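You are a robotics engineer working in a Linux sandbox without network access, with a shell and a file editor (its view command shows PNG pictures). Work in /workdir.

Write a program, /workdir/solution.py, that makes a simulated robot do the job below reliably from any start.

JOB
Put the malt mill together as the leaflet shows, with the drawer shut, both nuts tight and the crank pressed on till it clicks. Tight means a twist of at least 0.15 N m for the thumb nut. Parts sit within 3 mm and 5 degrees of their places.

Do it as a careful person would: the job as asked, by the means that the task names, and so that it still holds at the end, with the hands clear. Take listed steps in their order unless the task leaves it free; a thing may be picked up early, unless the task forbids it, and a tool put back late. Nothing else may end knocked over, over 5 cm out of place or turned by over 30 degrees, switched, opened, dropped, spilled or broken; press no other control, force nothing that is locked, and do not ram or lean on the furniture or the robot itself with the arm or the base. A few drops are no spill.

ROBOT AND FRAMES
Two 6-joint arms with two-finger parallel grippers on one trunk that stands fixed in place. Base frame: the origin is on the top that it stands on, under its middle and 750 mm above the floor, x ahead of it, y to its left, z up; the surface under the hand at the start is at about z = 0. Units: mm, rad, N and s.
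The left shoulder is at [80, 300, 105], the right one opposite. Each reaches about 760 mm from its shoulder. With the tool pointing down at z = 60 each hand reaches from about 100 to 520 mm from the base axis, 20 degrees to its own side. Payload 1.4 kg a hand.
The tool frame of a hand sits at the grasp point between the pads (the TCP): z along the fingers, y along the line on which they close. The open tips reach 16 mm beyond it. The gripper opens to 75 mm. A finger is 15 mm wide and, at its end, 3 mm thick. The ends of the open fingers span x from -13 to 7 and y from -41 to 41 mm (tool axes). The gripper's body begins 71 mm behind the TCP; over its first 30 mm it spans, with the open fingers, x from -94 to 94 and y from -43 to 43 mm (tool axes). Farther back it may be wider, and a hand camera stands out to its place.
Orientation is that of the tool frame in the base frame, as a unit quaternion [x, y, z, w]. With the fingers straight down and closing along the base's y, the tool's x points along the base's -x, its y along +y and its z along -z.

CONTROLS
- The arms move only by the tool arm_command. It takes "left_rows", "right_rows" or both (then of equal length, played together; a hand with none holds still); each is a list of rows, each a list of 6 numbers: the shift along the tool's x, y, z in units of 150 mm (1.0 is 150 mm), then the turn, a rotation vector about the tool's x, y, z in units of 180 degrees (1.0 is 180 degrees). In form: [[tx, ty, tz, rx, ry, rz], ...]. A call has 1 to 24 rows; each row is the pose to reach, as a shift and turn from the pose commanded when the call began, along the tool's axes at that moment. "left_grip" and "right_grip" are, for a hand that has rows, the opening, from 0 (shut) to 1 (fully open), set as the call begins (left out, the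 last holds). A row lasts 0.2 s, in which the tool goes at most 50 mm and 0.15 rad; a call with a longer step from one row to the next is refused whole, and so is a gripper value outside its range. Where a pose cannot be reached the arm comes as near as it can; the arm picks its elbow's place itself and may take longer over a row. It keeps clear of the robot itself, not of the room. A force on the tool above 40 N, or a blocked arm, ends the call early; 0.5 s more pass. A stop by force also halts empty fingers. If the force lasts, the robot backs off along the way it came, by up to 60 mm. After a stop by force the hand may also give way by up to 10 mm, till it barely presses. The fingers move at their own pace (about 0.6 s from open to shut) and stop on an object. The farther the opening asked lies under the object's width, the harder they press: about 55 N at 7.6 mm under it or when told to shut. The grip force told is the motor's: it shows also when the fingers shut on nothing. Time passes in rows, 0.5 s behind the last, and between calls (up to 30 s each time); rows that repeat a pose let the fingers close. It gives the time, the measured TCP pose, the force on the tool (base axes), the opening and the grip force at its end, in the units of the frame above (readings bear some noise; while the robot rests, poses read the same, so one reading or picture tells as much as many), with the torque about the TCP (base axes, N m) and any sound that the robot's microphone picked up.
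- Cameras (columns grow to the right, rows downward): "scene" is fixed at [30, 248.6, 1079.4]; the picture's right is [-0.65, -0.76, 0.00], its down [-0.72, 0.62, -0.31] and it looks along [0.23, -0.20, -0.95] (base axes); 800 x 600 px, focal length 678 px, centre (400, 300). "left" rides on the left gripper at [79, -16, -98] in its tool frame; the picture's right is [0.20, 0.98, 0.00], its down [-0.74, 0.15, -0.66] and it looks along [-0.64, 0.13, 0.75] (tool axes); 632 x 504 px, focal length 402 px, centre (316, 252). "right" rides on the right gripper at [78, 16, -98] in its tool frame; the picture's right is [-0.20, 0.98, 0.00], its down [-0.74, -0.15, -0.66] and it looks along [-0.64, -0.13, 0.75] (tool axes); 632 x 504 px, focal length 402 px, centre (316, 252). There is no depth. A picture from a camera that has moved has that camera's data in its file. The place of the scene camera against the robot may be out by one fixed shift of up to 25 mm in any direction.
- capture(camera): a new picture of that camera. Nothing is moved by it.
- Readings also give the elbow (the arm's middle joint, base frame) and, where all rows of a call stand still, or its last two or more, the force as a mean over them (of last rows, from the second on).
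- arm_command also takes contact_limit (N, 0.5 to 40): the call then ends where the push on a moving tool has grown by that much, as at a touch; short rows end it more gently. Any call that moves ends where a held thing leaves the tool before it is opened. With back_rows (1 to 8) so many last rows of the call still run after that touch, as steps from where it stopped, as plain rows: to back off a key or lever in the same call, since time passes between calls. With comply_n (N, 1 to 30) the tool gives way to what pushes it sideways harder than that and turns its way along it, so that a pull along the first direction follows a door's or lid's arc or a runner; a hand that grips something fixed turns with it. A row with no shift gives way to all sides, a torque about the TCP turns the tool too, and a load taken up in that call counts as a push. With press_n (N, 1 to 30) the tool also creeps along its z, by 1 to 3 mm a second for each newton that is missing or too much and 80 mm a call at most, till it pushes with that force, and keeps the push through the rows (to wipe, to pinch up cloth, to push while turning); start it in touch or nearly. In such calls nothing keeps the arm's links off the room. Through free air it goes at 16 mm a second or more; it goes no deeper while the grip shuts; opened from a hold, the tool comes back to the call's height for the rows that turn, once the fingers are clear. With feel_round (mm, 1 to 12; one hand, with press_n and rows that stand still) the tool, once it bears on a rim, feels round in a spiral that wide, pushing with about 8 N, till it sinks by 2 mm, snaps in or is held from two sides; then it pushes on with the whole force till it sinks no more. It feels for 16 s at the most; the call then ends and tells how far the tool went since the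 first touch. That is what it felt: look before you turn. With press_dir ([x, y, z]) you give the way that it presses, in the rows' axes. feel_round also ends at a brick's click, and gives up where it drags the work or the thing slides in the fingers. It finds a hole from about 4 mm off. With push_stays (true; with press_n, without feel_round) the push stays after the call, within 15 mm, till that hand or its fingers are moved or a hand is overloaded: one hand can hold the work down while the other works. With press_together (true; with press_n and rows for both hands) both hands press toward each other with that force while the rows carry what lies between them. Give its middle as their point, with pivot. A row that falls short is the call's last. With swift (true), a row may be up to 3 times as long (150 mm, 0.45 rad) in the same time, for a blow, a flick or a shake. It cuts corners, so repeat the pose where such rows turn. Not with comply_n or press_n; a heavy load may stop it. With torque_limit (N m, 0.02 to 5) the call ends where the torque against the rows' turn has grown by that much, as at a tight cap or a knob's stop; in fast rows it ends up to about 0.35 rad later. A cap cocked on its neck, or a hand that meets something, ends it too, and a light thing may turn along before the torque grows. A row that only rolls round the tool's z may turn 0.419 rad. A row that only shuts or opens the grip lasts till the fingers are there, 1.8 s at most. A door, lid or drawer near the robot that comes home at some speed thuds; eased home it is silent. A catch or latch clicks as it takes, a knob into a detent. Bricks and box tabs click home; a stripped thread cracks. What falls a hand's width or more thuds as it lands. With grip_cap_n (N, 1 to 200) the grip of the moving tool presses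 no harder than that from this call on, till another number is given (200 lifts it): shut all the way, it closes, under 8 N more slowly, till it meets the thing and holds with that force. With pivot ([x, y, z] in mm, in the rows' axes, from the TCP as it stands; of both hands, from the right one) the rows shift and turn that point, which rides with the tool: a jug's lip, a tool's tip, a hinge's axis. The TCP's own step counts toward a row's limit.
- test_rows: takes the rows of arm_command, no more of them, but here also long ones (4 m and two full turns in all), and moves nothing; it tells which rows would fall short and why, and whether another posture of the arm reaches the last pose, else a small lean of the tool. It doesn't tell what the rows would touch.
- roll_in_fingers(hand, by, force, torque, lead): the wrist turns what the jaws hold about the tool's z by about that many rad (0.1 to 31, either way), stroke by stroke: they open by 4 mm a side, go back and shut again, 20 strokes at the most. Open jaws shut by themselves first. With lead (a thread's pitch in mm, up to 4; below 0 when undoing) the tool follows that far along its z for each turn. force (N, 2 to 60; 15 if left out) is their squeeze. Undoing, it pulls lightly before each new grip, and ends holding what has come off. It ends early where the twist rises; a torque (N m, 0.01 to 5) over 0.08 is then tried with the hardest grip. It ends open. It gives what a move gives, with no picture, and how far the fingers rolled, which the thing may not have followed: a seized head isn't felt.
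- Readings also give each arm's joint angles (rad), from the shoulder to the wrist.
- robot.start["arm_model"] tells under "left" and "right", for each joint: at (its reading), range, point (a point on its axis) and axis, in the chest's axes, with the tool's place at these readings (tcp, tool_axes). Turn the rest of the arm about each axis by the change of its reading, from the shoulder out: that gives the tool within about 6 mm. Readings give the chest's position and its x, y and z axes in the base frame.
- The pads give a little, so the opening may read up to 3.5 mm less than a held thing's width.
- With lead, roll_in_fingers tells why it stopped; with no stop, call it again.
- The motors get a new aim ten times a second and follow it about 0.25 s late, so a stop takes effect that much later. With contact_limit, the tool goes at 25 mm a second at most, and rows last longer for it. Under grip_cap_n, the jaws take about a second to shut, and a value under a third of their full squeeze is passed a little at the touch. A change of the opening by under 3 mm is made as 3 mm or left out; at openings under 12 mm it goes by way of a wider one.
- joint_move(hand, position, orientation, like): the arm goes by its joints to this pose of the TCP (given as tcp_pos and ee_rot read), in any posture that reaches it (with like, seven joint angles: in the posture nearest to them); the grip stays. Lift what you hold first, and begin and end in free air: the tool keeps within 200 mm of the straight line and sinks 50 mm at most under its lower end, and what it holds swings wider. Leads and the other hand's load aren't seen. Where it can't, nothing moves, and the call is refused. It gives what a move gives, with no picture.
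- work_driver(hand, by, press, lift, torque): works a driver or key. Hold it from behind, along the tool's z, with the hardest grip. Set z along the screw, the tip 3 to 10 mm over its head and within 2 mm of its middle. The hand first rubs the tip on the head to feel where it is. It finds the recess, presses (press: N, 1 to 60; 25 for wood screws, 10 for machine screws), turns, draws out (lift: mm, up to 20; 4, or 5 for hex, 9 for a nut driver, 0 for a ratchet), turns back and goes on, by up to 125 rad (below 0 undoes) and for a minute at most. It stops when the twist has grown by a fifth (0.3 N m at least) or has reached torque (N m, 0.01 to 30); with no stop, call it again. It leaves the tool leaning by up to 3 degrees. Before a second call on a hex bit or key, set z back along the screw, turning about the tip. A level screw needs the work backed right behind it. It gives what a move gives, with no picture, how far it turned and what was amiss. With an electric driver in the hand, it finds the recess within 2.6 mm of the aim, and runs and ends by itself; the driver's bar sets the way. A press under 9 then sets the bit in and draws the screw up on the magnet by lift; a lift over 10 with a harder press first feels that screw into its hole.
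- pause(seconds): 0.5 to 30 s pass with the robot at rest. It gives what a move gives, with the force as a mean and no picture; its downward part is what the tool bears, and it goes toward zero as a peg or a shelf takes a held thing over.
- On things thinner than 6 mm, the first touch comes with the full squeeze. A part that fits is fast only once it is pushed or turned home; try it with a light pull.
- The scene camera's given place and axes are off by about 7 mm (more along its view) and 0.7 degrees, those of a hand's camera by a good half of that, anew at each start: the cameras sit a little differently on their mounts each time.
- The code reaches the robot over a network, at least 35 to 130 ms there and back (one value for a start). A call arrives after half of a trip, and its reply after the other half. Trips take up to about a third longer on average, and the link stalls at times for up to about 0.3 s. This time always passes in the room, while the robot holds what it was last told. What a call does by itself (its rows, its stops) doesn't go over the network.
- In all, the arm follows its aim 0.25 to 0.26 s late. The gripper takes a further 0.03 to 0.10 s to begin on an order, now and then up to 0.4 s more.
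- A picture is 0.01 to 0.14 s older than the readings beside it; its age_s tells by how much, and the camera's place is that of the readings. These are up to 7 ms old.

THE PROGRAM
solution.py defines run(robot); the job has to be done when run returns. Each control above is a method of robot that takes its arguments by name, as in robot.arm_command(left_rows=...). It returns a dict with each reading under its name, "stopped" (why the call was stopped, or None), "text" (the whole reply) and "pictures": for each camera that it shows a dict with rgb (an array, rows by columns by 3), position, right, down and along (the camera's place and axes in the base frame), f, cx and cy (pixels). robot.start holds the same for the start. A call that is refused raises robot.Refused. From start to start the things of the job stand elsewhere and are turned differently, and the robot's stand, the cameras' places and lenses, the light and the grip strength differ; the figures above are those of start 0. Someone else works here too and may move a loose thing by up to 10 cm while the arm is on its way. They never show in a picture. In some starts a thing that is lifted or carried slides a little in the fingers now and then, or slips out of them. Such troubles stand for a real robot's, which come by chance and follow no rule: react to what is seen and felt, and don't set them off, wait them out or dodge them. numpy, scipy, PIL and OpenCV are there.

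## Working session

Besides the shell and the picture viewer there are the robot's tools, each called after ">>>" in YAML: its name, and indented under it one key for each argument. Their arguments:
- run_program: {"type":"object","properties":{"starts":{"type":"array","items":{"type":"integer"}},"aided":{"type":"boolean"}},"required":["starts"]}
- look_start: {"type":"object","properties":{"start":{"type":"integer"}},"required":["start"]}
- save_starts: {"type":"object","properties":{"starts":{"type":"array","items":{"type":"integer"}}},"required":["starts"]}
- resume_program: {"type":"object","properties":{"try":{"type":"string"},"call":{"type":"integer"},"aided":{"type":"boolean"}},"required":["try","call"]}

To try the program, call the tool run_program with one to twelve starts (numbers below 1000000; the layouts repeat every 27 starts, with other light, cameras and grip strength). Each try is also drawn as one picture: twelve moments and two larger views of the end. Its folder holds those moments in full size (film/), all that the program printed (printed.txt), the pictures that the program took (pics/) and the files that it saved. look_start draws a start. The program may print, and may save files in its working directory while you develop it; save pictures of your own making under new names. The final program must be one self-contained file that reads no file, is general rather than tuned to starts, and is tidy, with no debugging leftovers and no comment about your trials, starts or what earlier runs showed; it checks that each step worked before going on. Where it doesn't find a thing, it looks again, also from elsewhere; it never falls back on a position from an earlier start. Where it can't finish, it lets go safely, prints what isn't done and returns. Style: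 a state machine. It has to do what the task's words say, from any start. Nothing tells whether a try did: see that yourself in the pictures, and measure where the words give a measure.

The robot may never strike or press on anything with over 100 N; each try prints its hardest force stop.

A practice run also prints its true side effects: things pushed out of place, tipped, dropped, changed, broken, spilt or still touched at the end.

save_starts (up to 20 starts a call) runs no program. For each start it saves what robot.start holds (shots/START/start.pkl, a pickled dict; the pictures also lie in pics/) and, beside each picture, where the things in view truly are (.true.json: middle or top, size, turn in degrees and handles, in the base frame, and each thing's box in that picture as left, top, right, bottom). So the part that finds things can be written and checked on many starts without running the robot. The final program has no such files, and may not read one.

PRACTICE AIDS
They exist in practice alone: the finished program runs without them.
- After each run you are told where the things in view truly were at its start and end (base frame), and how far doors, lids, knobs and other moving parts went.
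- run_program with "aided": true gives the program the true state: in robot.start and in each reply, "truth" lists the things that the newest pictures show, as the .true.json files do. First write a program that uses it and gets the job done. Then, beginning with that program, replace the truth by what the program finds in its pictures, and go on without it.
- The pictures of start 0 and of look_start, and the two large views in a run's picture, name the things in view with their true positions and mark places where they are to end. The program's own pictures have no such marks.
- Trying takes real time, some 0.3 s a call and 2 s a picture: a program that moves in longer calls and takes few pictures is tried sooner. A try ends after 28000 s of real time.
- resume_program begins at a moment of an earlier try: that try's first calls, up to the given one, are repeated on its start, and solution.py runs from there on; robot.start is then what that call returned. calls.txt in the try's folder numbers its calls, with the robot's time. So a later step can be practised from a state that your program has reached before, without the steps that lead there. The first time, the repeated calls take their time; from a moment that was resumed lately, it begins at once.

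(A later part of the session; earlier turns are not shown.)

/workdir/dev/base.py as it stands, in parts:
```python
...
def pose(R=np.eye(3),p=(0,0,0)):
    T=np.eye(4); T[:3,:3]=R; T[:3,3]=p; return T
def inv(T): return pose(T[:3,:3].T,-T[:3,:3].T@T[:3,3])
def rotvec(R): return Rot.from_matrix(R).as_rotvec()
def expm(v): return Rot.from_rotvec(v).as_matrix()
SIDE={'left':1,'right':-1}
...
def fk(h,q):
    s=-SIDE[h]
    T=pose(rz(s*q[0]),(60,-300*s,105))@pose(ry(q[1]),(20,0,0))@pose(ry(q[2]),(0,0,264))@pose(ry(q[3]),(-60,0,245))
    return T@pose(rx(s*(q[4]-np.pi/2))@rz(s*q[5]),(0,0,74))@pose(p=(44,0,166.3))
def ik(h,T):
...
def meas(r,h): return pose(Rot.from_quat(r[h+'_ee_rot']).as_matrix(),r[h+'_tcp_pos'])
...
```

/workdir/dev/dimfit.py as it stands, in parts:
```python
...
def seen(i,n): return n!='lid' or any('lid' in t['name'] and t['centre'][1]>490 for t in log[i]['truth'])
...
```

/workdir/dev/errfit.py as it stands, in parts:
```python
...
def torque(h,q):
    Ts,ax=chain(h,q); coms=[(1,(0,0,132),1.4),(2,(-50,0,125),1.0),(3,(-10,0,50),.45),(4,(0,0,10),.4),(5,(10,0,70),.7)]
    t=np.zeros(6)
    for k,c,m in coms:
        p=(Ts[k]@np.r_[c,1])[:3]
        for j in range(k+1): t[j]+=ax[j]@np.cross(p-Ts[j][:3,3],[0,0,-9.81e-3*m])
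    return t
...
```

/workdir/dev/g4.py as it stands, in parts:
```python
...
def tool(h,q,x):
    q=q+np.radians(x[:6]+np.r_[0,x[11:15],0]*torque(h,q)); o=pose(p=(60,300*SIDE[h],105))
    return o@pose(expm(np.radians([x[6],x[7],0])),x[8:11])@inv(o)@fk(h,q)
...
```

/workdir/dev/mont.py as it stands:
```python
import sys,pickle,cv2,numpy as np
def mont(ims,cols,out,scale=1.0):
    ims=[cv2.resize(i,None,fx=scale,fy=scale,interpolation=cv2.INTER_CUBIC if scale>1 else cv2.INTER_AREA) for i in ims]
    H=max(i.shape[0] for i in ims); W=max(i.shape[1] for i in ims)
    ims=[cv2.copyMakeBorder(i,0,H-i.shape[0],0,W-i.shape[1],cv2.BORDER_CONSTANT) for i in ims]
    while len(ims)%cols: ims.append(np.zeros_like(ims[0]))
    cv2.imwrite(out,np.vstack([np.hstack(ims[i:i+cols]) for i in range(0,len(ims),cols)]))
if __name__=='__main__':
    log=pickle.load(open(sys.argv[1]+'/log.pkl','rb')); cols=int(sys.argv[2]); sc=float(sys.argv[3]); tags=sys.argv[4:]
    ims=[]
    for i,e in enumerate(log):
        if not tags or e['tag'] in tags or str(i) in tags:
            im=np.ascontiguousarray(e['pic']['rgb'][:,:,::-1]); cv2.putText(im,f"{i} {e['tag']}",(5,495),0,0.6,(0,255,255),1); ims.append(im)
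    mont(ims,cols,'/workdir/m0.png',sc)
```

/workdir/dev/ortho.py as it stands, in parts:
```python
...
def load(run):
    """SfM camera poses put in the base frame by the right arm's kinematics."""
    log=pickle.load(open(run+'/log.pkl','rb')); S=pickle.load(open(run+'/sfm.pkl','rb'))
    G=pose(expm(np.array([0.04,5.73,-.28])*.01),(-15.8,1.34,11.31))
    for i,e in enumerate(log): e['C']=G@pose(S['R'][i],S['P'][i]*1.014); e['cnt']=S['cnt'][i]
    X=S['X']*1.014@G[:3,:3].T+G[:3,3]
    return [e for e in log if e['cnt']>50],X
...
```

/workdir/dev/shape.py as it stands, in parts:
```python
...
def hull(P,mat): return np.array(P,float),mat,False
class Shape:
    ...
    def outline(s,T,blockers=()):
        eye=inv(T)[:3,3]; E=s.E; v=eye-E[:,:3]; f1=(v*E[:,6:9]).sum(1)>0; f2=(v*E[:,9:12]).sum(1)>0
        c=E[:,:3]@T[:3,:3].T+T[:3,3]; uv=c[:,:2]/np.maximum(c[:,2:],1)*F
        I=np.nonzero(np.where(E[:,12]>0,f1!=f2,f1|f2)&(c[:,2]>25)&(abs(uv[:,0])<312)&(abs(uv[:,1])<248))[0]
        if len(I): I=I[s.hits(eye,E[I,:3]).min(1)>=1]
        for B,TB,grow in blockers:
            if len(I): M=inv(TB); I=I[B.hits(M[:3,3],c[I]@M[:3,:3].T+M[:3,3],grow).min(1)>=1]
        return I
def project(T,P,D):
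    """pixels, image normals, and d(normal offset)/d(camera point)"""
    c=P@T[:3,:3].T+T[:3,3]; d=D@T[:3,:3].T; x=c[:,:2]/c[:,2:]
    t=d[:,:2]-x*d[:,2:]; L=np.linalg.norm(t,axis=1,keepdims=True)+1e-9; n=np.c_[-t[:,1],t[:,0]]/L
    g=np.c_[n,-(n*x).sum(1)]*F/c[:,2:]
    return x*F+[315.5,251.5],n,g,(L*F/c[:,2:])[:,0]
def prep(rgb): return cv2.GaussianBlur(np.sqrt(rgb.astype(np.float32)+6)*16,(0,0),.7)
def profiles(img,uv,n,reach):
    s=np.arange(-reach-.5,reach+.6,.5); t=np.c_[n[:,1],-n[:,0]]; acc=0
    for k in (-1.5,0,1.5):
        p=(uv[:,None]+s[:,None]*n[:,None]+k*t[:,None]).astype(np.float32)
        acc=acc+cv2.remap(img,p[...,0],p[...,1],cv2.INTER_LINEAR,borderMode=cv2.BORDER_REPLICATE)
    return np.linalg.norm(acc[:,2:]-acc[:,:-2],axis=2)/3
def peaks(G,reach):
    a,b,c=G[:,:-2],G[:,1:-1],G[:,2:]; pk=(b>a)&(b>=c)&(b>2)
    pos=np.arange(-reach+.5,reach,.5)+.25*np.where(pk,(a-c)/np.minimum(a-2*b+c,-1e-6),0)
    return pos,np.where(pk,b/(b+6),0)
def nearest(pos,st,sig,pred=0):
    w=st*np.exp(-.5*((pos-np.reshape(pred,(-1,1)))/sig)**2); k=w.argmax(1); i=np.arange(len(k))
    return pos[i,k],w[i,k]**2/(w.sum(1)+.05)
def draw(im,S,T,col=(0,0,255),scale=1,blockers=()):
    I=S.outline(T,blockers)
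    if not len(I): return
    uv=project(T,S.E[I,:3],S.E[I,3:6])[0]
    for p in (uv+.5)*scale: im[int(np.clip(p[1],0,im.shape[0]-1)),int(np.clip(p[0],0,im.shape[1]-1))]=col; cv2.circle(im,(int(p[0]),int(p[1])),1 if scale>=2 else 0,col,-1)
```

View /workdir/m0.png

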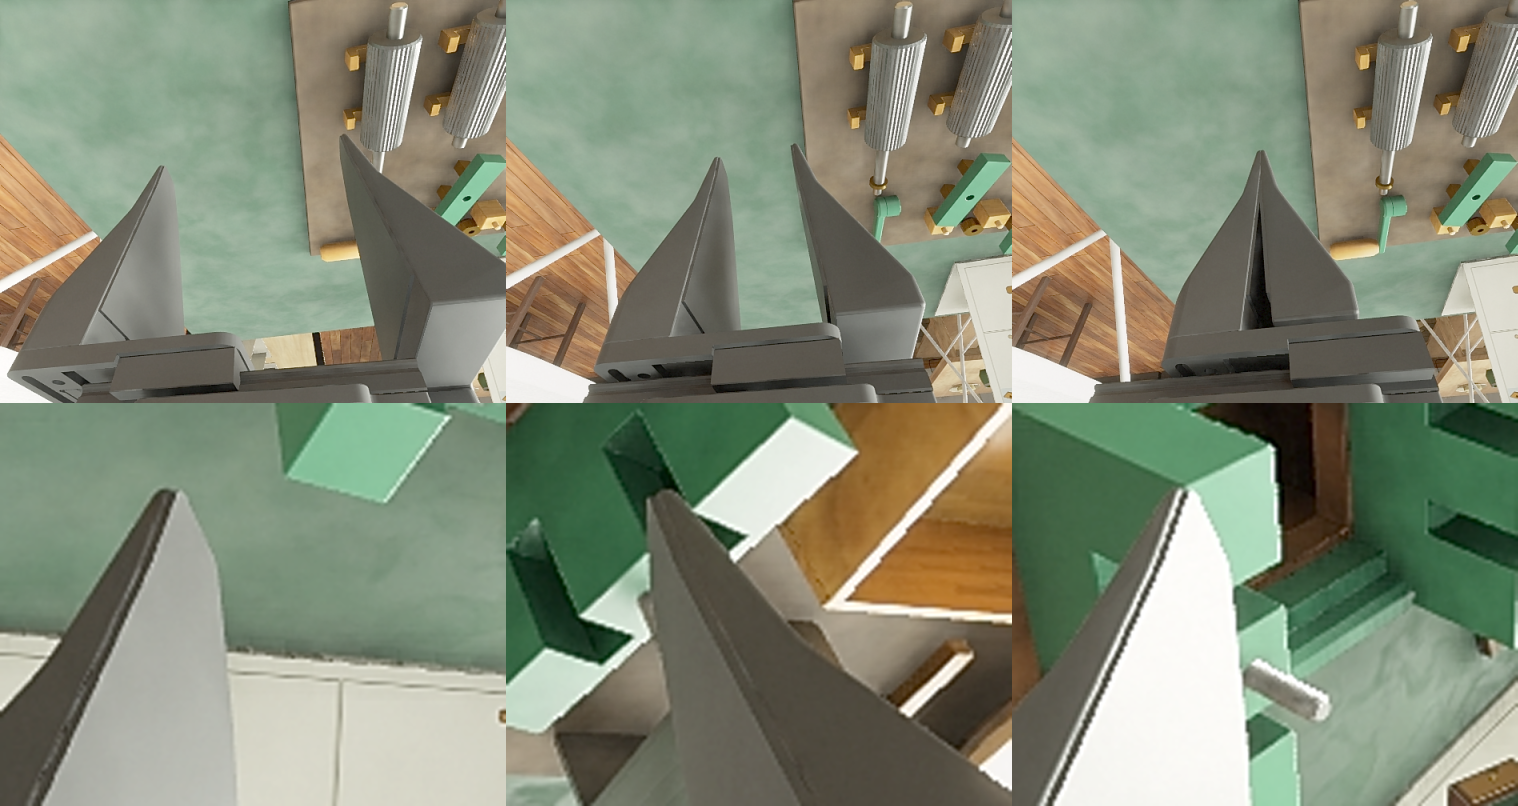

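```bash
cd /workdir/dev; cat > fingfit.py <<'EOF'
from g4 import *
from shape import *
from mont import mont
cal=pickle.load(open('../comb/cal4.pkl','rb'))
TT=lambda e,h:tool(h,ik(h,meas(e['r'],h)),cal[h][0])
ZS=[16,2,-10,-28,-45,-56,-65]
# back, front, inner, outer per level
X=np.array([[-6,3,0,2],[-18,3.5,.3,4.5],[-29,3.8,.6,7],[-45,4.2,1.2,13],[-68,4.6,1.8,21],[-92,5,2,26],[-92,5,2,27]],float)
def solids(X,w):
    return [hull([[x,s*(w/2+y),z] for z,r in zip(ZS[k:k+2],X[k:k+2]) for x in r[:2] for y in r[2:]],'grey') for s in(-1,1) for k in range(len(ZS)-1)]
V=[]
for e in pickle.load(open('../runs/008_start4/log.pkl','rb'))[:7]: V.append((e,'right',None,e['r']['right_gripper_width'],3))
l2=pickle.load(open('../comb/log.pkl','rb'))
for h in SIDE:
    for e in [e for e in l2 if e['hand']==h][::9][:8]: V.append((e,h,None,e['r'][h+'_gripper_width'],.6))
for e in pickle.load(open('../runs/009_start4/log.pkl','rb')): V.append((e,'left',inv(TT(e,'left')@cal['left'][1])@TT(e,'right'),e['r']['right_gripper_width'],1))
V=[list(v) for v in V]; M={h:inv(cal[h][1]) for h in SIDE}; M0=dict(M); X0=X.copy(); nX=X.size
T0=[v[2] for v in V]
for sig in (5,5,4,4,3,3,2,2,1.5,1.5,1,1,1,1):
    N=nX+12+6*len(V); H=np.zeros((N,N)); g=np.zeros(N); tot=[]
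    for i,(e,h,T,w,wt) in enumerate(V):
        S=Shape(solids(X,w)); own=T is None; T=M[h] if own else T
        I=S.outline(T); E=S.E[I]; E=E[(E[:,2]>-52)&(abs(E[:,5])>.2)|(E[:,2]>15)] if own else E
        if not own: 
            uv=project(T,E[:,:3],E[:,3:6])[0]; E=E[(uv[:,1]<170)|((uv[:,0]>215)&(uv[:,0]<420))]
        uv,nn,gg,L=project(T,E[:,:3],E[:,3:6]); reach=int(2.5*sig+2); r,ww=nearest(*peaks(profiles(prep(e['pic']['rgb']),uv,nn,reach),reach),sig if own else max(1,sig/2))
        tot.append((abs(r)[ww>.1]<.7).sum()/len(r)); ww=ww*np.minimum(L*E[:,13]/4,1)/max(sig,1)**2*wt; go=gg@T[:3,:3]
        a,b,f=E[:,14].astype(int),E[:,15].astype(int),E[:,16:17]; cols=[]; V0=np.vstack([s[0] for s in solids(X,w)])
        for k in range(nX):
            X2=X.copy(); X2.flat[k]+=1; d=np.vstack([s[0] for s in solids(X2,w)])-V0; cols.append(((d[a]*(1-f)+d[b]*f)*go).sum(1))
        J=np.c_[np.array(cols).T,go,np.cross(E[:,:3],go)]; o=nX+(6*(h=='left') if own else 12+6*i); ix=np.r_[np.arange(nX),o+np.arange(6)]
        H[np.ix_(ix,ix)]+=J.T@(ww[:,None]*J); g[ix]+=J.T@(ww*r)
    pw=np.full((len(ZS),4),1/4.**2); pw[0,2]=100; ix=np.arange(nX); H[ix,ix]+=pw.ravel()+1; g[ix]+=pw.ravel()*(X0-X).ravel()
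    def prior(o,A,B,sd):
        ix=o+np.arange(6); D=inv(A)@B; p=np.r_[[1/sd[0]**2]*3,[1/sd[1]**2]*3]*20; H[ix,ix]+=p; g[ix]+=p*np.r_[D[:3,3],rotvec(D[:3,:3])]
    for h in SIDE: prior(nX+6*(h=='left'),M[h],M0[h],(1,.003))
    for i,v in enumerate(V): prior(nX+12+6*i,*((np.eye(4),)*2 if v[2] is None else (v[2],T0[i])),(3,.015))
    x=np.linalg.solve(H,g); X+=x[:nX].reshape(X.shape); up=lambda T,o:T@pose(expm(x[o+3:o+6]),x[o:o+3])
    for h in SIDE: M[h]=up(M[h],nX+6*(h=='left'))
    for i,v in enumerate(V):
        if v[2] is not None: v[2]=up(v[2],nX+12+6*i)
print(np.array(tot)); print(np.c_[ZS,X])
for h in SIDE: D=inv(M0[h])@M[h]; print(h,D[:3,3],np.degrees(rotvec(D[:3,:3])),inv(M[h])[:3,3])
ims=[]
for i in (0,3,6,15,23,24):
    e,h,T,w,_=V[i]; im=np.ascontiguousarray((255*(e['pic']['rgb'][:,:,::-1]/255)**.6).astype(np.uint8)); im=cv2.resize(im,None,fx=2,fy=2,interpolation=cv2.INTER_CUBIC)
    draw(im,Shape(solids(X,w)),M[h] if T is None else T,scale=2); ims.append(im[260:760,300:1000] if T is None else im[0:500,300:1000])
mont(ims,3,'../m0.png',.75)
EOF
python3 fingfit.py
```

```text
[0.87 0.83 0.88 0.85 0.88 0.81 0.38 0.73 0.6  0.63 0.77 0.88 0.65 0.82 0.7  0.87 0.87 0.85 0.87 0.81 0.85 0.81 0.87 0.46 0.41 0.44 0.39 0.56 0.48 0.34]
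[[ 16.    -5.02   5.95   0.09   2.7 ]
 [  2.   -17.19   6.44  -0.     4.92]
 [-10.   -28.08   6.25   0.75   6.98]
 [-28.   -44.02   6.43   1.8   14.08]
 [-45.   -61.54   6.1    3.    21.64]
 [-56.   -93.83   6.29   3.57  25.66]
 [-65.   -91.74   6.6    5.1   25.15]]
left [ 0.2  -0.13 -0.75] [-0.03 -0.01 -0.  ] [ 81.09 -18.   -98.96]
right [ 0.37  0.2  -0.19] [-0.03  0.02  0.12] [  77.19   16.6  -100.69]
```

View /workdir/m0.png

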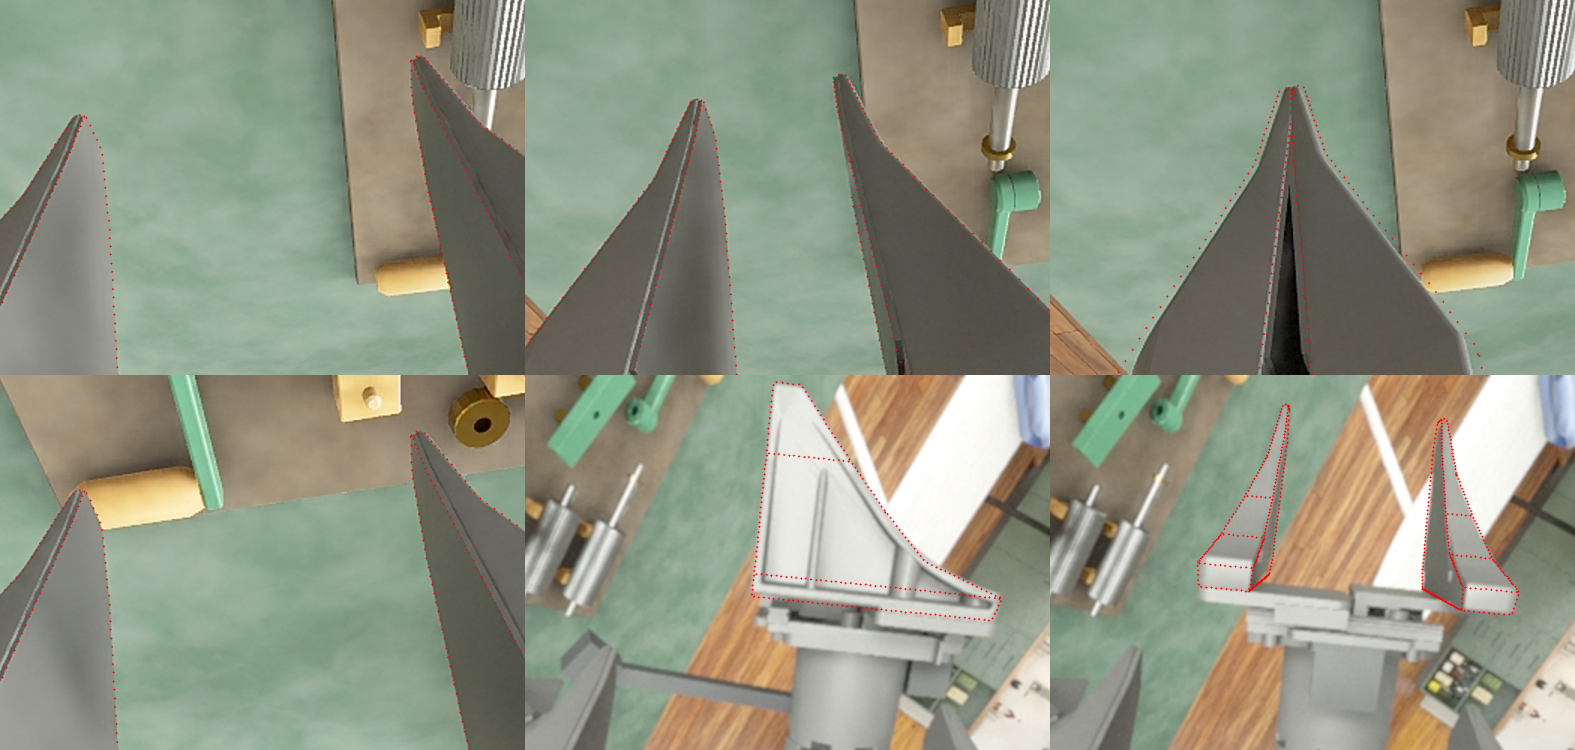

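```bash
cd /workdir
mkdir -p src; python3 - <<'EOF'
import pickle,json
d=pickle.load(open('shots/3/start.pkl','rb')); p=d['pictures']['left']; print({k:v for k,v in p.items() if k!='rgb'})
for i in range(27):
    for t in json.load(open(f'shots/{i}/pics/000_scene.true.json'))['things']:
        if 'leaflet' in t['name']: print(i,t['centre'],t['yaw'],end='; ')
st=pickle.load(open('comb/fit.pkl','rb')); print({k:round(v,1) for k,v in st['D'].items()})
EOF
cat > src/10_geometry.py <<'EOF'
"""Put the malt mill together as its leaflet shows.

The hand cameras find the parts by matching solid models to their pictures.  One Kalman filter
holds the poses of all things together with the errors of the arms and cameras, so every picture
also calibrates the robot.  A state machine (at the end of the file) takes the leaflet's steps in
their order and checks each one before it goes on.  Units: mm, rad, N.
"""
import functools
import itertools

import cv2
import numpy as np
from scipy.spatial import ConvexHull, cKDTree
from scipy.spatial.transform import Rotation

PI = np.pi
DEG = PI / 180
X, Y, Z = np.eye(3)
RANDOM = np.random.default_rng(0)


class Setback(Exception):
    """A step did not work out; it may be tried again."""


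# ------------------------------------------------------------------------------------- geometry
# Poses are 4 x 4 matrices, small changes of pose are (shift, rotation vector) in the pose's own
# axes.  Most functions also take stacks of them.

def pose(shift=(0, 0, 0), turn=(0, 0, 0)):
    shift, turn = np.broadcast_arrays(np.asarray(shift, float), np.asarray(turn, float))
    T = np.zeros(shift.shape[:-1] + (4, 4))
    T[..., :3, :3] = Rotation.from_rotvec(turn.reshape(-1, 3).copy()).as_matrix().reshape(T[..., :3, :3].shape)
    T[..., :3, 3], T[..., 3, 3] = shift, 1
    return T


def about(axis, angle):
    return pose(turn=np.multiply.outer(angle, axis))


def from_axes(x, y, z, origin=(0, 0, 0)):
    columns = np.stack(np.broadcast_arrays(x, y, z, origin), -1).astype(float)
    return np.concatenate([columns, np.broadcast_to([0, 0, 0, 1], columns.shape[:-2] + (1, 4))], -2)


def exp(change):
    return pose(change[..., :3], change[..., 3:])


def log(T):
    turn = Rotation.from_matrix(T[..., :3, :3].reshape(-1, 3, 3)).as_rotvec()
    return np.concatenate([T[..., :3, 3], turn.reshape(T.shape[:-2] + (3,))], -1)


def inv(T):
    out = np.zeros_like(T)
    out[..., :3, :3] = np.swapaxes(T[..., :3, :3], -1, -2)
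    out[..., :3, 3:] = -out[..., :3, :3] @ T[..., :3, 3:]
    out[..., 3, 3] = 1
    return out


def apply(T, points):
    if np.ndim(points) == 1:
        return T[..., :3, :3] @ points + T[..., :3, 3]
    return points @ np.swapaxes(T[..., :3, :3], -1, -2) + T[..., None, :3, 3]


def adjoint(T):
    """Carries a small change of pose from T's axes into those that T is given in."""
    R = T[:3, :3]
    return np.block([[R, np.cross(T[:3, 3], R.T).T], [np.zeros((3, 3)), R]])


def norm(v):
    return np.linalg.norm(v, axis=-1)


def unit(v):
    return v / np.maximum(norm(v), 1e-9)[..., None]


def gap(A, B):
    """The distance and the angle between two poses."""
    change = log(inv(A) @ B)
    return norm(change[..., :3]), norm(change[..., 3:])


def between(A, B, shares):
    return A @ exp(np.multiply.outer(shares, log(inv(A) @ B)))


def levelled(T, axis=Z):
    """T, tipped the shortest way till its own `axis` points up."""
    up = T[:3, :3] @ axis
    tip = unit(np.cross(up, Z)) * np.arccos(np.clip(up[2], -1, 1))
    return pose(T[:3, 3], tip) @ pose(-T[:3, 3]) @ T


def spread(shift, turn):
    """A covariance of pose from standard deviations, each one number or one for every axis."""
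    return np.diag(np.r_[np.ones(3) * shift, np.ones(3) * turn] ** 2)


# ----------------------------------------------------------------------------------- kinematics

SIDES = {"left": 1, "right": -1}
JOINT_LOW = np.array([-2.583, -1.536, 0.035, -1.536, 0.035, -2.059])
JOINT_HIGH = np.array([3.019, 2.059, 3.054, 1.536, 3.107, 2.059])
JOINT_ZERO = np.array([0, 0, 0, 0, PI / 2, 0])
LINK_ENDS = np.array([(60, 300, 105), (20, 0, 0), (0, 0, 264), (-60, 0, 245), (0, 0, 74), (0, 0, 0)])
LINK_WEIGHTS = [(1, (0, 0, 132), 13.7), (2, (-50, 0, 125), 9.8), (3, (-10, 0, 50), 4.4),
                (4, (0, 0, 10), 3.9), (5, (10, 0, 70), 6.9)]
WRIST_TO_TOOL = pose((44, 0, 166.3))


def joint_axes(side):
    return np.array([-side * Z, Y, Y, Y, -side * X, -side * Z])


def links(side, q):
    """The poses of an ideal arm's six links and, last, of its tool."""
    steps = pose(LINK_ENDS * (1, side, 1), (q - JOINT_ZERO)[..., None] * joint_axes(side))
    chain = list(itertools.accumulate(np.moveaxis(steps, -3, 0), np.matmul))
    return chain + [chain[-1] @ WRIST_TO_TOOL]


def joints_for(side, T):
    """The joint angles that put an ideal arm's tool at T; nan where it is too far."""
    wrist = (T @ inv(WRIST_TO_TOOL))[..., :3, 3] - LINK_ENDS[0] * (1, side, 1)
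    yaw = np.arctan2(wrist[..., 1], wrist[..., 0])
    M = about(Z, -yaw) @ T
    pitch = (np.arctan2(M[..., 0, 2], M[..., 2, 2]) + 1) % (2 * PI) - 1
    out = norm(wrist[..., :2]) - LINK_ENDS[1, 0] - LINK_ENDS[4, 2] * np.sin(pitch)
    up = wrist[..., 2] - LINK_ENDS[4, 2] * np.cos(pitch)
    upper, fore = norm(LINK_ENDS[2]), norm(LINK_ENDS[3])
    with np.errstate(invalid="ignore"):
        bend = np.arccos((out ** 2 + up ** 2 - upper ** 2 - fore ** 2) / (2 * upper * fore))
    shoulder = np.arctan2(out, up) - np.arctan2(fore * np.sin(bend), upper + fore * np.cos(bend))
    elbow = bend + np.arctan2(-LINK_ENDS[3, 0], LINK_ENDS[3, 2])
    return np.stack([-side * yaw, shoulder, elbow, pitch - shoulder - elbow,
                     PI / 2 + side * np.arcsin(np.clip(M[..., 1, 2], -1, 1)),
                     -side * np.arctan2(M[..., 1, 0], M[..., 1, 1])], -1)


def joint_room(q):
    """How far the tightest joint is from its end."""
    return np.nan_to_num(np.minimum(q - JOINT_LOW, JOINT_HIGH - q).min(-1), nan=-1)


def gravity_torques(side, q):
    """What the arm's own weight puts on each joint, in N m."""
    chain, torques = links(side, q), np.zeros(np.shape(q))
    weight = moment = 0
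    for k, middle, newtons in reversed(LINK_WEIGHTS):
        weight, moment = weight + newtons, moment + newtons * apply(chain[k], np.array(middle))
        lever, axis = moment - weight * chain[k][..., :3, 3], chain[k][..., :3, :3] @ joint_axes(side)[k]
        torques[..., k] = (axis[..., 1] * lever[..., 0] - axis[..., 0] * lever[..., 1]) / 1000
    return torques
EOF
cat > dev/t1.py <<'EOF'
import base as B, errfit
exec(open('../src/10_geometry.py').read())
import time
for h,s in SIDES.items():
    q=RANDOM.uniform([-1,-.5,1,-1,.5,-2],[1,1,2,1,2.5,2],(5,6))
    T=links(s,q)[-1]; print(abs(T-np.array([B.fk(h,a) for a in q])).max(), abs(joints_for(s,T)-q).max(), abs(gravity_torques(s,q)-np.array([errfit.torque(h,a) for a in q])).max())
t=time.time(); [links(1,q[0]) for _ in range(1000)]; print(time.time()-t)
EOF
cd dev; python3 t1.py
```

```text
{'position': array([228.6, 281.7, 221.8]), 'right': array([-0.2048,  0.9788, -0.0054]), 'down': array([0.7377, 0.158 , 0.6563]), 'along': array([ 0.6433,  0.1304, -0.7544]), 'f': 401.5, 'cx': 316.0, 'cy': 252.0, 'age_s': 0.04}
0 [639.0, 73.0, 133.0] -94.0; 1 [631.0, -94.0, 133.0] -89.0; 2 [651.0, 25.0, 133.0] -90.0; 3 [630.0, 20.0, 133.0] -91.0; 4 [651.0, 11.0, 133.0] -88.0; 5 [635.0, 63.0, 133.0] -91.0; 6 [596.0, -141.0, 133.0] -91.0; 7 [574.0, -37.0, 133.0] -92.0; 8 [652.0, -153.0, 133.0] -90.0; 9 [645.0, 15.0, 133.0] -93.0; 10 [589.0, -82.0, 133.0] -86.0; 11 [650.0, 156.0, 133.0] -92.0; 12 [587.0, -73.0, 133.0] -93.0; 13 [635.0, 163.0, 133.0] -90.0; 14 [637.0, 6.0, 133.0] -93.0; 15 [645.0, 149.0, 133.0] -87.0; 16 [649.0, 31.0, 133.0] -88.0; 17 [600.0, -104.0, 133.0] -89.0; 18 [646.0, -68.0, 133.0] -87.0; 19 [648.0, -13.0, 133.0] -89.0; 20 [588.0, 45.0, 133.0] -90.0; 21 [629.0, -45.0, 133.0] -93.0; 22 [658.0, 116.0, 133.0] -90.0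; 23 [590.0, 91.0, 133.0] -87.0; 24 [634.0, -86.0, 133.0] -91.0; 25 [645.0, 92.0, 133.0] -88.0; 26 [623.0, 2.0, 133.0] -90.0; {'fz': 73.5, 'fb': 7.4, 'fc': 60.4, 'fw': 71.5, 'fr': 50.0, 'fox': 41.8, 'foy': 33.8, 'cx0': 42.3, 'cx1': 64.0, 'cy': 48.0, 'cz': 132.6, 'sy': 16.6, 'sw': 5.3, 'sx': 60.2, 'sz': 101.9, 'ry0': 33.5, 'ry1': 42.7, 'ry2': 48.0, 'rz0': 86.1, 'rz1': 96.4, 'stx': 53.2, 'str': 2.8, 'rl': 41.0, 'rr': 15.9, 'pr': 4.4, 'cl0': 88.2, 'cl1': 92.3, 'clr': 7.8, 'ct': 12.2, 'pgy': 16.7, 'pgw': 4.9, 'pgx': 5.1, 'pgo': 0.6, 'chr': 3.5, 'nr': 10.5, 'nh': 2.9, 'hl': 20.0, 'hr': 11.0, 'a0': 13.0, 'a1': 19.6, 'aw': 6.4, 'kl': 73.2, 'kr': 11.0, 'ae': 80.7, 'dx': 70.1, 'dy0': -50.3, 'dy1': 54.3, 'dz': 51.1, 'dt': 4.8, 'db': 4.1, 'df': -58.2, 'dfx': 74.5, 'dfz0': 0.6, 'dfz1': 54.3, 'dk0': -72.1, 'dk1': -81.3, 'dkr': 9.8, 'dks': 4.9, 'dkz': 27.1, 'dkx': -0.2, 'ht': 3.3, 'hx': 40.9, 'hy': 40.1, 'hz0': 40.7, 'hz1': 77.0, 'hz2': 125.0, 'lt': 11.2, 'lp': 56.0, 'lz': -6.0, 'lkr': 11.4, 'lk0': 22.2, 'lk1': 34.8, 'lks': 6.5, 'bx': 30, 'rch': 1.4, 'tr': 3.3, 'ncr': 6.7, 'ncz': -2.7, 'hc': 1.0, 'kc': 4.1, 'kcl': 6.9, 'k1': 78.0, 'pe': 59.0, 'de': 105.0, 'b1': 10.8, 'b2': 9.9, 'b3': 32.3, 'b4': 2.7, 'b5': 2.1, 'b6': 14.6, 'b7': 15.6, 'b8': 22.3, 'b9': 4.8, 'ba': 24.3, 'bb': 4.9, 'bc': 44.9, 'bd': 125.3, 'be': -40.4, 'bf': -109.8}
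3.410605131648481e-13 1.3322676295501878e-15 0.007247224993532697
1.1368683772161603e-13 6.661338147750939e-16 0.00717188730356888
0.02843761444091797
```

```bash
cd /workdir; cat > src/20_shapes.py <<'EOF'


# --------------------------------------------------------------------------------- solid models

GREEN, PINE, BRASS, WOOD, METAL, BOARD, PAPER, ROBOT = range(8)


def box(x, y, z, material):
    return np.array(list(itertools.product(x, y, z)), float), material, False


def rod(axis, profile, material, at=(0, 0), sides=16):
    """A turned solid along `axis`; the profile lists (place along the axis, radius)."""
    angles = (np.arange(sides) + 0.5) * 2 * PI / sides
    grow = 2 / (1 + np.cos(PI / sides))
    points = np.array([(at[0] + grow * r * np.cos(a), at[1] + grow * r * np.sin(a), h)
                       for h, r in profile for a in angles])
    return points[:, {"x": [2, 0, 1], "y": [0, 2, 1], "z": [0, 1, 2]}[axis]], material, True


def hull(points, material):
    return np.array(points, float), material, False


def mirrored(solids, axis):
    return solids + [(points * (1 - 2 * axis), *rest) for points, *rest in solids]


class Shape:
    """A union of convex solids, sampled along its edges and over its faces.

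    holes: (centre, normal, radius) of bore mouths, which count as edges only.
    spin: the axis round which it looks the same.  twins: the turns that leave it as it is.
    """

    def __init__(self, solids, holes=(), spin=None, twins=(np.eye(4),), step=2.0):
        self.spin, self.twins, self.step = spin, np.array(twins), step
        self.corners = np.vstack([points for points, _, _ in solids])
        self.low, self.high = self.corners.min(0), self.corners.max(0)
        self.middle = (self.low + self.high) / 2
        self.radius = norm(self.corners - self.middle).max()
        faces = [self._faces(points) for points, _, _ in solids]
        self.planes = np.vstack(faces).astype(np.float32)
        self.first_plane = np.cumsum([0] + [len(f) for f in faces[:-1]])
        self.materials = np.array([material for _, material, _ in solids])
        self._sample_edges(solids, faces, holes)
        self._sample_faces(solids)

    @staticmethod
    def _faces(points):
        planes = ConvexHull(points).equations
        same = np.abs(planes[:, None] - planes) @ [1, 1, 1, 0.01] < 1e-4
        return planes[~np.tril(same, -1).any(1)]

    def _sample_edges(self, solids, faces, holes):
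        rows = []
        for (points, _, smooth), planes in zip(solids, faces):
            touch = np.abs(points @ planes[:, :3].T + planes[:, 3]) < 1e-3
            for i, j in zip(*np.nonzero(np.triu(touch.T.astype(int) @ touch >= 2, 1))):
                ends, normals = points[touch[:, i] & touch[:, j]], planes[[i, j], :3]
                along = ends @ np.cross(*normals)
                a, b = ends[along.argmin()], ends[along.argmax()]
                count = max(1, round(norm(b - a) / self.step))
                soft = normals[0] @ normals[1] > (0.8 if smooth else 0.95)
                rows += [np.r_[a + (b - a) * (k + 0.5) / count, unit(b - a), normals.ravel(), soft, norm(b - a) / count]
                         for k in range(count)]
        rows = np.array(rows)
        # An edge that is buried, or flush with a neighbour of the same stuff, cannot be seen.
        angles = (np.arange(12) + 0.5)[:, None, None] * PI / 6
        ring = rows[:, :3] + 0.25 * (np.cos(angles) * rows[:, 6:9] + np.sin(angles) * np.cross(rows[:, 3:6], rows[:, 6:9]))
        heights = self.heights(ring.reshape(-1, 3)).reshape(12, len(rows), -1)
        inside, stuff = heights.min(2) < 0, self.materials[heights.argmin(2)]
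        mixed = np.where(inside, stuff, -1).max(0) > np.where(inside, stuff, 99).min(0)
        blunt = (rows[:, 6:9] * rows[:, 9:12]).sum(1) > 0.76
        rows = rows[(inside.sum(0) < 12) & ((inside.sum(0) != 6) | mixed | blunt)]
        doubles = [j for i, j in cKDTree(rows[:, :3]).query_pairs(0.45 * self.step)
                   if not rows[i, 12] and abs(rows[i, 3:6] @ rows[j, 3:6]) > 0.999
                   and norm(np.cross(rows[i, :3] - rows[j, :3], rows[i, 3:6])) < 0.05]
        rows = list(np.delete(rows, doubles, 0))
        for centre, normal, radius in holes:
            for out in apply(about(normal, np.arange(12) * PI / 6), unit(np.cross(normal, (1, 2, 3)))):
                rows.append(np.r_[centre + radius * out, np.cross(normal, out), normal, normal, 0, radius * PI / 6])
        rows = np.array(rows)
        self.edges, self.edge_ways, self.edge_faces = rows[:, :3], rows[:, 3:6], rows[:, 6:12].reshape(-1, 2, 3)
        self.edge_soft, self.edge_lengths = rows[:, 12] > 0, rows[:, 13]

    def _sample_faces(self, solids, count=700):
        hulls = [ConvexHull(points) for points, _, _ in solids]
        triangles = np.vstack([h.points[h.simplices] for h in hulls])
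        normals = np.vstack([h.equations[:, :3] for h in hulls])
        stuff = np.concatenate([np.full(len(h.simplices), m) for h, m in zip(hulls, self.materials)])
        areas = norm(np.cross(triangles[:, 1] - triangles[:, 0], triangles[:, 2] - triangles[:, 0]))
        chosen = RANDOM.choice(len(areas), count, p=areas / areas.sum())
        points = (RANDOM.dirichlet([1, 1, 1], count)[:, :, None] * triangles[chosen]).sum(1)
        bare = self.heights(points + 0.3 * normals[chosen]).min(1) > 0
        self.spots, self.spot_faces, self.spot_materials = points[bare], normals[chosen][bare], stuff[chosen][bare]

    def heights(self, points):
        """How far each point is outside each solid (at least); negative inside."""
        over = points.astype(np.float32) @ self.planes[:, :3].T + self.planes[:, 3]
        return np.maximum.reduceat(over, self.first_plane, axis=1)

    def hides(self, eye, points, grow=-0.12):
        """Whether the shape, grown by `grow`, stands between the eye and each point."""
        over = (self.planes[:, :3] @ eye + self.planes[:, 3] - grow).astype(np.float32)
        slope = (points - eye).astype(np.float32) @ self.planes[:, :3].T
        with np.errstate(divide="ignore", invalid="ignore"):
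            cut = -over / slope
        enter = np.maximum.reduceat(np.where(slope < 0, cut, 0), self.first_plane, axis=1)
        leave = np.minimum.reduceat(np.where(slope >= 0, cut, np.inf), self.first_plane, axis=1)
        return (enter < np.minimum(leave, 1)).any(1)

    def seen_edges(self, eye):
        facing = ((eye - self.edges)[:, None] * self.edge_faces).sum(2) > 0
        found = np.nonzero(np.where(self.edge_soft, facing[:, 0] != facing[:, 1], facing.any(1)))[0]
        return found[~self.hides(eye, self.edges[found])]

    def seen_spots(self, eye):
        found = np.nonzero((unit(eye - self.spots) * self.spot_faces).sum(1) > 0.15)[0]
        return found[~self.hides(eye, self.spots[found])]

    @functools.cached_property
    def skin(self):
        """Points all over the outside, for collision tests."""
        points = np.vstack([self.corners, self.edges, self.spots])
        cells = np.round(points / np.clip(self.radius / 10, 3, 7))
        return points[np.unique(cells, axis=0, return_index=True)[1]]


HALF_TURN = about(Z, [0, PI])
QUARTER_TURNS = about(Z, np.arange(4) * PI / 2)

# The frame: x along the rollers with the crank at +x, the drawer's mouth at -y, z up from its foot.
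SLOT_Y, AXLE_Z, STUD_X, CHEEK_TOP, STUD_TOP, LEDGE_Z = 16.6, 106.6, 53.2, 132.6, 154.0, 86.1
FRAME = Shape(
    [box((-85, 85), (-60, 60), (0, 7.4), WOOD), box((-85, 85), (47, 60), (0, 73.5), WOOD),
     box((-64, -60.2), (-48, 48), (73.5, CHEEK_TOP), GREEN), box((60.2, 64), (0, 48), (73.5, CHEEK_TOP), GREEN)]
    + mirrored([box((71.5, 85), (-60, 60), (0, 73.5), WOOD), box((41.8, 85), (-60, 60), (60.4, 73.5), WOOD),
                box((42.3, 64), (-48, 48), (73.5, 101.9), GREEN), box((42.3, 64), (-11.3, 11.3), (73.5, CHEEK_TOP), GREEN),
                *mirrored([box((42.3, 64), (21.9, 48), (73.5, CHEEK_TOP), GREEN)], Y),
                rod("z", [(CHEEK_TOP, 2.9), (STUD_TOP - 1, 2.9), (STUD_TOP, 2)], METAL, (STUD_X, 0), 12)], X)
    + mirrored([box((-85, 85), (33.8, 60), (60.4, 73.5), WOOD), box((-43, 43), (33.5, 48), (73.5, LEDGE_Z), GREEN),
                box((-43, 43), (42.7, 48), (73.5, 96.4), GREEN)], Y))
ROLLER_BODY = rod("x", [(-41, 14.5), (-39.6, 15.9), (39.6, 15.9), (41, 14.5)], METAL, sides=20)
SHORT_ROLLER = Shape([ROLLER_BODY, rod("x", [(-59, 4.6), (59, 4.6)], METAL, sides=12)], spin=X, twins=HALF_TURN)
DRIVE_ROLLER = Shape([ROLLER_BODY, rod("x", [(-59, 4.6), (88.2, 4.6)], METAL, sides=12),
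                      rod("x", [(88.2, 7.8), (92.3, 7.8)], BRASS, sides=12),
                      rod("x", [(92.3, 3.6), (105, 3.6)], METAL, sides=12)], spin=X)
CAP = Shape([box((-11, 11), (-44, 44), (0, 12.1), GREEN)] + mirrored([box((-5.1, 5.1), (11.8, 21.5), (-19.9, 0), BRASS)], Y),
            holes=[(12.1 * Z, Z, 3.5), (0 * Z, -Z, 3.5)], twins=HALF_TURN)
NUT = Shape([rod("z", [(-2.7, 10.5), (7.5, 10.5)], BRASS, sides=20), rod("z", [(-7.5, 6.7), (-2.7, 6.7)], BRASS)],
            holes=[(7.5 * Z, Z, 2.9), (-7.5 * Z, -Z, 2.9)], spin=Z)
CRANK = Shape([rod("x", [(0, 11), (20, 11)], GREEN), box((13, 19.6), (-6.4, 6.4), (-80.7, 0), GREEN),
               rod("x", [(19.6, 6.9), (26.5, 11), (71.1, 11), (78, 6.9)], PINE, (0, -73.2))], holes=[(0 * X, -X, 5)])
DRAWER = Shape([box((-70.1, 70.1), (-50.3, 54.3), (0, 4.1), PINE), box((-70.1, 70.1), (49.5, 54.3), (0, 51.1), PINE),
                box((-74.5, 74.5), (-58.2, -50.3), (0, 54.3), PINE),
                rod("y", [(-72.1, 4.9), (-58.2, 4.9)], BRASS, (0, 27.1), 12), rod("y", [(-81.3, 9.8), (-72.1, 9.8)], BRASS, (0, 27.1))]
               + mirrored([box((65.3, 70.1), (-50.3, 54.3), (0, 51.1), PINE)], X))
HOPPER_LEVELS = [(40.9, 40.1, 40.7), (40.9, 40.1, 77), (60, 60, 125), (60, 60, 143)]
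HOPPER = Shape(
    mirrored([box((-40.9, 40.9), (36.8, 40.1), (0, 40.7), METAL)]
             + [hull([(s * (x - t), y - t, z) for x, y, z in pair for s in (-1, 1) for t in (0, 3.3)], METAL)
                for pair in itertools.pairwise(HOPPER_LEVELS)], Y)
    + mirrored([hull([(x - t, s * (y - t), z) for x, y, z in pair for s in (-1, 1) for t in (0, 3.3)], METAL)
                for pair in itertools.pairwise(HOPPER_LEVELS)], X), twins=HALF_TURN, step=3)
LID = Shape([box((-63, 63), (-63, 63), (0, 11.2), PINE), box((-55, 55), (-55, 55), (-3.2, 0), PINE),
             rod("z", [(11.2, 6.5), (22.2, 6.5)], WOOD, sides=12), rod("z", [(22.2, 11.4), (34.8, 11.4)], WOOD)],
            twins=QUARTER_TURNS, step=3)
BOARD_TOP = 8
ROLLER_BOARD = Shape(
    [box((-120, 120), (-150, 150), (0, BOARD_TOP), BOARD)]
    + [box((x - 10.8, x + 10.8), (80, 100), (8, 32.3), PINE) for x in (-75, -20)]
    + [rod("z", [(32.3, 2.7), (40, 2.7)], PINE, (x, 90), 8) for x in (-75, -20)]
    + [rod("z", [(8, 2.1), (14.6, 2.1)], PINE, (-75, y), 8) for y in (-50, -110)]
    + [box((x + a, x + b), (y - 4.8, y + 4.8), (8, top), PINE) for x in (-8, 57) for y in (-60, -110)
       for a, b, top in ((-22.3, -15.6, 24.3), (15.6, 22.3, 24.3), (-22.3, 22.3, 14))], step=4)
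HOPPER_BOARD = Shape([box((-150, 150), (-150, 150), (0, BOARD_TOP), BOARD)]
                     + [box((x - 4.9, x + 4.9), (45, 125), (8, 17), PINE) for x in (-40.4, -109.8)], step=4)
LEAFLET = Shape([hull([(x, y, z) for x in (-210, 210) for y, z in ((-96, 0), (38, 265), (96, 0))], PAPER)], step=6)
FIXTURES = Shape([rod("z", [(0, 55), (900, 55)], ROBOT)]
                 + mirrored([rod("z", [(0, 45), (130, 45)], ROBOT, (60, 300)), box((20, 100), (195, 405), (0, 22), ROBOT)], Y),
                 step=50)

# A finger's sections in the tool's axes: z, back x, front x, inner and outer y beyond half the opening.
FINGER = np.array([(16, -5, 6, 0.1, 2.7), (2, -17.2, 6.3, 0, 4.9), (-10, -28, 6.3, 0.75, 7), (-28, -44, 6.3, 1.8, 14.1),
                   (-45, -61.5, 6.2, 3, 21.6), (-56, -94, 6.3, 3.6, 25.7), (-72, -94, 6.5, 5, 25.2)])
FULL_OPENING = 75


@functools.cache
def fingers(opening):
    return Shape(mirrored([hull([(x, opening / 2 + y, row[0]) for row in pair for x in row[1:3] for y in row[3:]], ROBOT)
                           for pair in itertools.pairwise(FINGER)], Y), step=3)


@functools.cache
def hand_balls(side, opening):
    """The gripper and its camera as balls (x, y, z, radius) in the tool's axes; the fingers come first."""
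    balls = []
    for z in (16, 12, 8, 3, -3, -10, -18, -27, -36, -45, -56, -68):
        back, front, inner, outer = (np.interp(-z, -FINGER[:, 0], FINGER[:, k]) for k in range(1, 5))
        for x in np.linspace(back, front, int((front - back) / (5 if z > 0 else 12)) + 2):
            balls += [(x, s * (opening / 2 + y), z, 0) for s in (-1, 1) for y in (inner, outer)]
    balls += [(x, y, -84, 15) for x in (-82, -56, -30, -4) for y in (-39, -13, 13, 39)]
    balls += [(x, -16 * side, -110, r) for x, r in ((10, 12), (30, 12), (50, 12), (80, 22))]
    return np.array(balls + [(-44, 0, z, 33) for z in (-115, -140, -165)] + [(-78, 0, -105, 22)])


# The rest of an arm as (link, point on it, radius).
ARM_BALLS = ([(1, (0, 0, z), 42) for z in (60, 110, 160, 210, 264)] + [(2, (-60, 0, z), 38) for z in (45, 95, 145, 195, 245)]
             + [(3, (x, 0, 70), 36) for x in (-35, 0, 35)])
EOF
cat > src/30_belief.py <<'EOF'


# --------------------------------------------------------------------------------------- belief

class Belief:
    """A Kalman filter over the errors of all that is estimated; each item owns a slice of it."""

    def __init__(self):
        self.items, self.P = [], np.zeros((0, 0))

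    def add(self, item, cov):
        item.belief, item.at = self, slice(len(self.P), len(self.P) + len(cov))
        self.items.append(item)
        self.P = np.pad(self.P, (0, len(cov)))
        self.P[item.at, item.at] = cov

    def cov(self, J):
        return J @ self.P @ J.T

    def learn(self, J, information, pull):
        """Takes in a measurement of J @ error, given as information matrix and vector."""
        PJ = self.P @ J.T
        gain = PJ @ np.linalg.inv(np.eye(len(J)) + information @ J @ PJ)
        self.P -= gain @ information @ PJ.T
        self.P = (self.P + self.P.T) / 2
        change = gain @ pull
        for item in self.items:
            item.correct(change[item.at])

    def restate(self, at, J, noise=0):
        """The error in slice `at` becomes J @ error, plus fresh noise."""
        self.P[at] = J @ self.P
        self.P[:, at] = self.P @ J.T
        self.P[at, at] += noise


class Thing:
    """A rigid thing with a pose on its parent: an arm's tool, another thing, or None for the table."""

    def __init__(self, belief, name, shape, parent=None, local=None, cov=np.zeros((6, 6))):
        self.name, self.shape, self.parent, self.local = name, shape, parent, local
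        belief.add(self, cov)

    @property
    def known(self):
        return self.local is not None

    @property
    def pose(self):
        return self.parent.pose @ self.local if self.parent else self.local

    @property
    def middle(self):
        return apply(self.pose, self.shape.middle)

    def rides_on(self, other):
        return self is other or self.parent is other or isinstance(self.parent, Thing) and self.parent.rides_on(other)

    def correct(self, change):
        if self.known:
            self.local = self.local @ exp(change)

    def jacobian(self):
        J = np.eye(len(self.belief.P))[self.at]
        return J + adjoint(inv(self.local)) @ self.parent.jacobian() if self.parent else J

    def seen_from(self, other):
        """This thing's pose in the other's axes, and how that depends on the filter's errors."""
        T = inv(other.pose) @ self.pose
        return T, self.jacobian() - adjoint(inv(T)) @ other.jacobian()

    def attach(self, parent, noise=0):
        """From now on it moves with `parent`."""
        local, J = self.seen_from(parent) if parent else (self.pose, self.jacobian())
        self.parent, self.local = parent, local
        self.belief.restate(self.at, J, noise)

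    def put(self, local, cov, parent=None):
        """Forgets all about it but this."""
        self.parent, self.local = parent, local
        self.belief.restate(self.at, np.zeros((6, len(self.belief.P))), cov)

    def relabel(self, turn):
        """Gives the thing, which has not moved, axes that are turned by `turn`."""
        self.local = self.local @ turn
        self.belief.restate(self.at, adjoint(inv(turn)) @ np.eye(len(self.belief.P))[self.at])

    def doubt(self, cov):
        self.belief.P[self.at, self.at] += cov


class ArmModel:
    """Where an arm's tool truly is, given its joint readings.

    Its errors: joint offsets (6), give of joints 2 to 5 under weight (4), the foot's shift and tilt
    (5), and a small rest (6) that holds only near the present posture.
    """
    GIVE = np.array([0.08, 0.2, 0.3, 0.9]) * DEG
    DOUBT = np.r_[np.array([1, 1, 1.5, 3, 3, 3]) * DEG, np.array([0.06, 0.12, 0.3, 0.5]) * DEG, 10, 10, 5, 0.7 * DEG, 0.7 * DEG]
    REST = np.array([0.7, 0.7, 0.7, 0.2 * DEG, 0.2 * DEG, 0.2 * DEG])

    def __init__(self, belief, side, q):
        self.side, self.q = side, q
        self.errors = np.r_[np.zeros(6), self.GIVE, np.zeros(11)]
        belief.add(self, np.diag(np.r_[self.DOUBT, self.REST] ** 2))

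    def correct(self, change):
        self.errors = self.errors + change

    def set_joints(self, q):
        keep = np.exp(-norm(q - self.q) / 0.8)
        rest = slice(self.at.stop - 6, self.at.stop)
        self.belief.restate(rest, keep * np.eye(len(self.belief.P))[rest], np.diag(self.REST ** 2) * (1 - keep ** 2))
        self.errors[15:] *= keep
        self.q = q

    def _foot(self):
        pivot = LINK_ENDS[0] * (1, self.side, 1)
        return pose(pivot + self.errors[10:13], np.r_[self.errors[13:15], 0]) @ pose(-pivot)

    def _bend(self, q):
        return self.errors[:6] + np.r_[0, self.errors[6:10], 0] * gravity_torques(self.side, q)

    def links(self, q):
        foot = self._foot()
        chain = [foot @ T for T in links(self.side, q + self._bend(q))]
        return chain[:-1] + [chain[-1] @ exp(self.errors[15:])]

    def tool(self, q):
        return self.links(q)[-1]

    @property
    def pose(self):
        return self.tool(self.q)

    def solve(self, T):
        """The joint readings at which the tool is truly at T."""
        q = joints_for(self.side, inv(self._foot()) @ T @ exp(-self.errors[15:]))
        return q - self._bend(np.nan_to_num(q) - self.errors[:6])

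    def jacobian(self):
        chain = self.links(self.q)
        in_tool = [adjoint(inv(chain[-1]) @ T) for T in chain[:6] + [pose(chain[0][:3, 3])]]
        joints = np.array([A[:, 3:] @ axis for A, axis in zip(in_tool, joint_axes(self.side))]).T
        J = np.zeros((6, len(self.belief.P)))
        J[:, self.at] = np.hstack([joints, (joints * gravity_torques(self.side, self.q))[:, 1:5], in_tool[6][:, :5], np.eye(6)])
        return J
EOF
python3 - <<'EOF'
import time
t=time.time()
for f in ('10_geometry','20_shapes','30_belief'): exec(open(f'/workdir/src/{f}.py').read())
print(time.time()-t)
for n in 'FRAME SHORT_ROLLER DRIVE_ROLLER CAP NUT CRANK DRAWER HOPPER LID ROLLER_BOARD HOPPER_BOARD LEAFLET'.split():
    S=globals()[n]; t=time.time(); e=S.seen_edges(np.array([100,-200,300.])); print(n,len(S.planes),len(S.edges),len(e),len(S.spots),len(S.skin),round(time.time()-t,4))
t=time.time(); fingers(40); print(time.time()-t,len(hand_balls(1,40)))
b=Belief(); a=ArmModel(b,1,np.array([.3,.4,1.2,1.,1.3,.4])); a.errors+=RANDOM.normal(size=21)*np.r_[a.DOUBT,a.REST]
J=a.jacobian(); T=a.pose; d=RANDOM.normal(size=21)*np.r_[a.DOUBT,a.REST]*.1; a.correct(d); print(log(inv(T)@a.pose),J@d, a.solve(a.pose)-a.q)
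EOF
```

```text
1.1936492919921875
FRAME 184 2897 1775 526 1051 0.0058
SHORT_ROLLER 76 1280 242 555 390 0.0014
DRIVE_ROLLER 104 1628 323 591 285 0.0017
CAP 18 428 205 675 322 0.0008
NUT 40 268 82 586 181 0.0007
CRANK 74 968 256 631 291 0.0012
DRAWER 62 1338 780 660 769 0.0018
HOPPER 84 1448 780 636 942 0.0024
LID 44 820 301 466 491 0.0011
ROLLER_BOARD 130 1140 772 672 1024 0.0021
HOPPER_BOARD 18 800 523 690 979 0.001
LEAFLET 5 462 238 700 1035 0.0007
0.04278111457824707 308
[ 1.95274099 -1.47780966 -1.56672441  0.01021248  0.00700908  0.00640372] [ 1.95367864 -1.48296316 -1.55312059  0.01019442  0.00703915  0.00641737] [ 2.10491565e-05 -1.37711251e-04  6.35145125e-05  1.90710650e-04
 -4.13693450e-06  2.04708854e-05]
```

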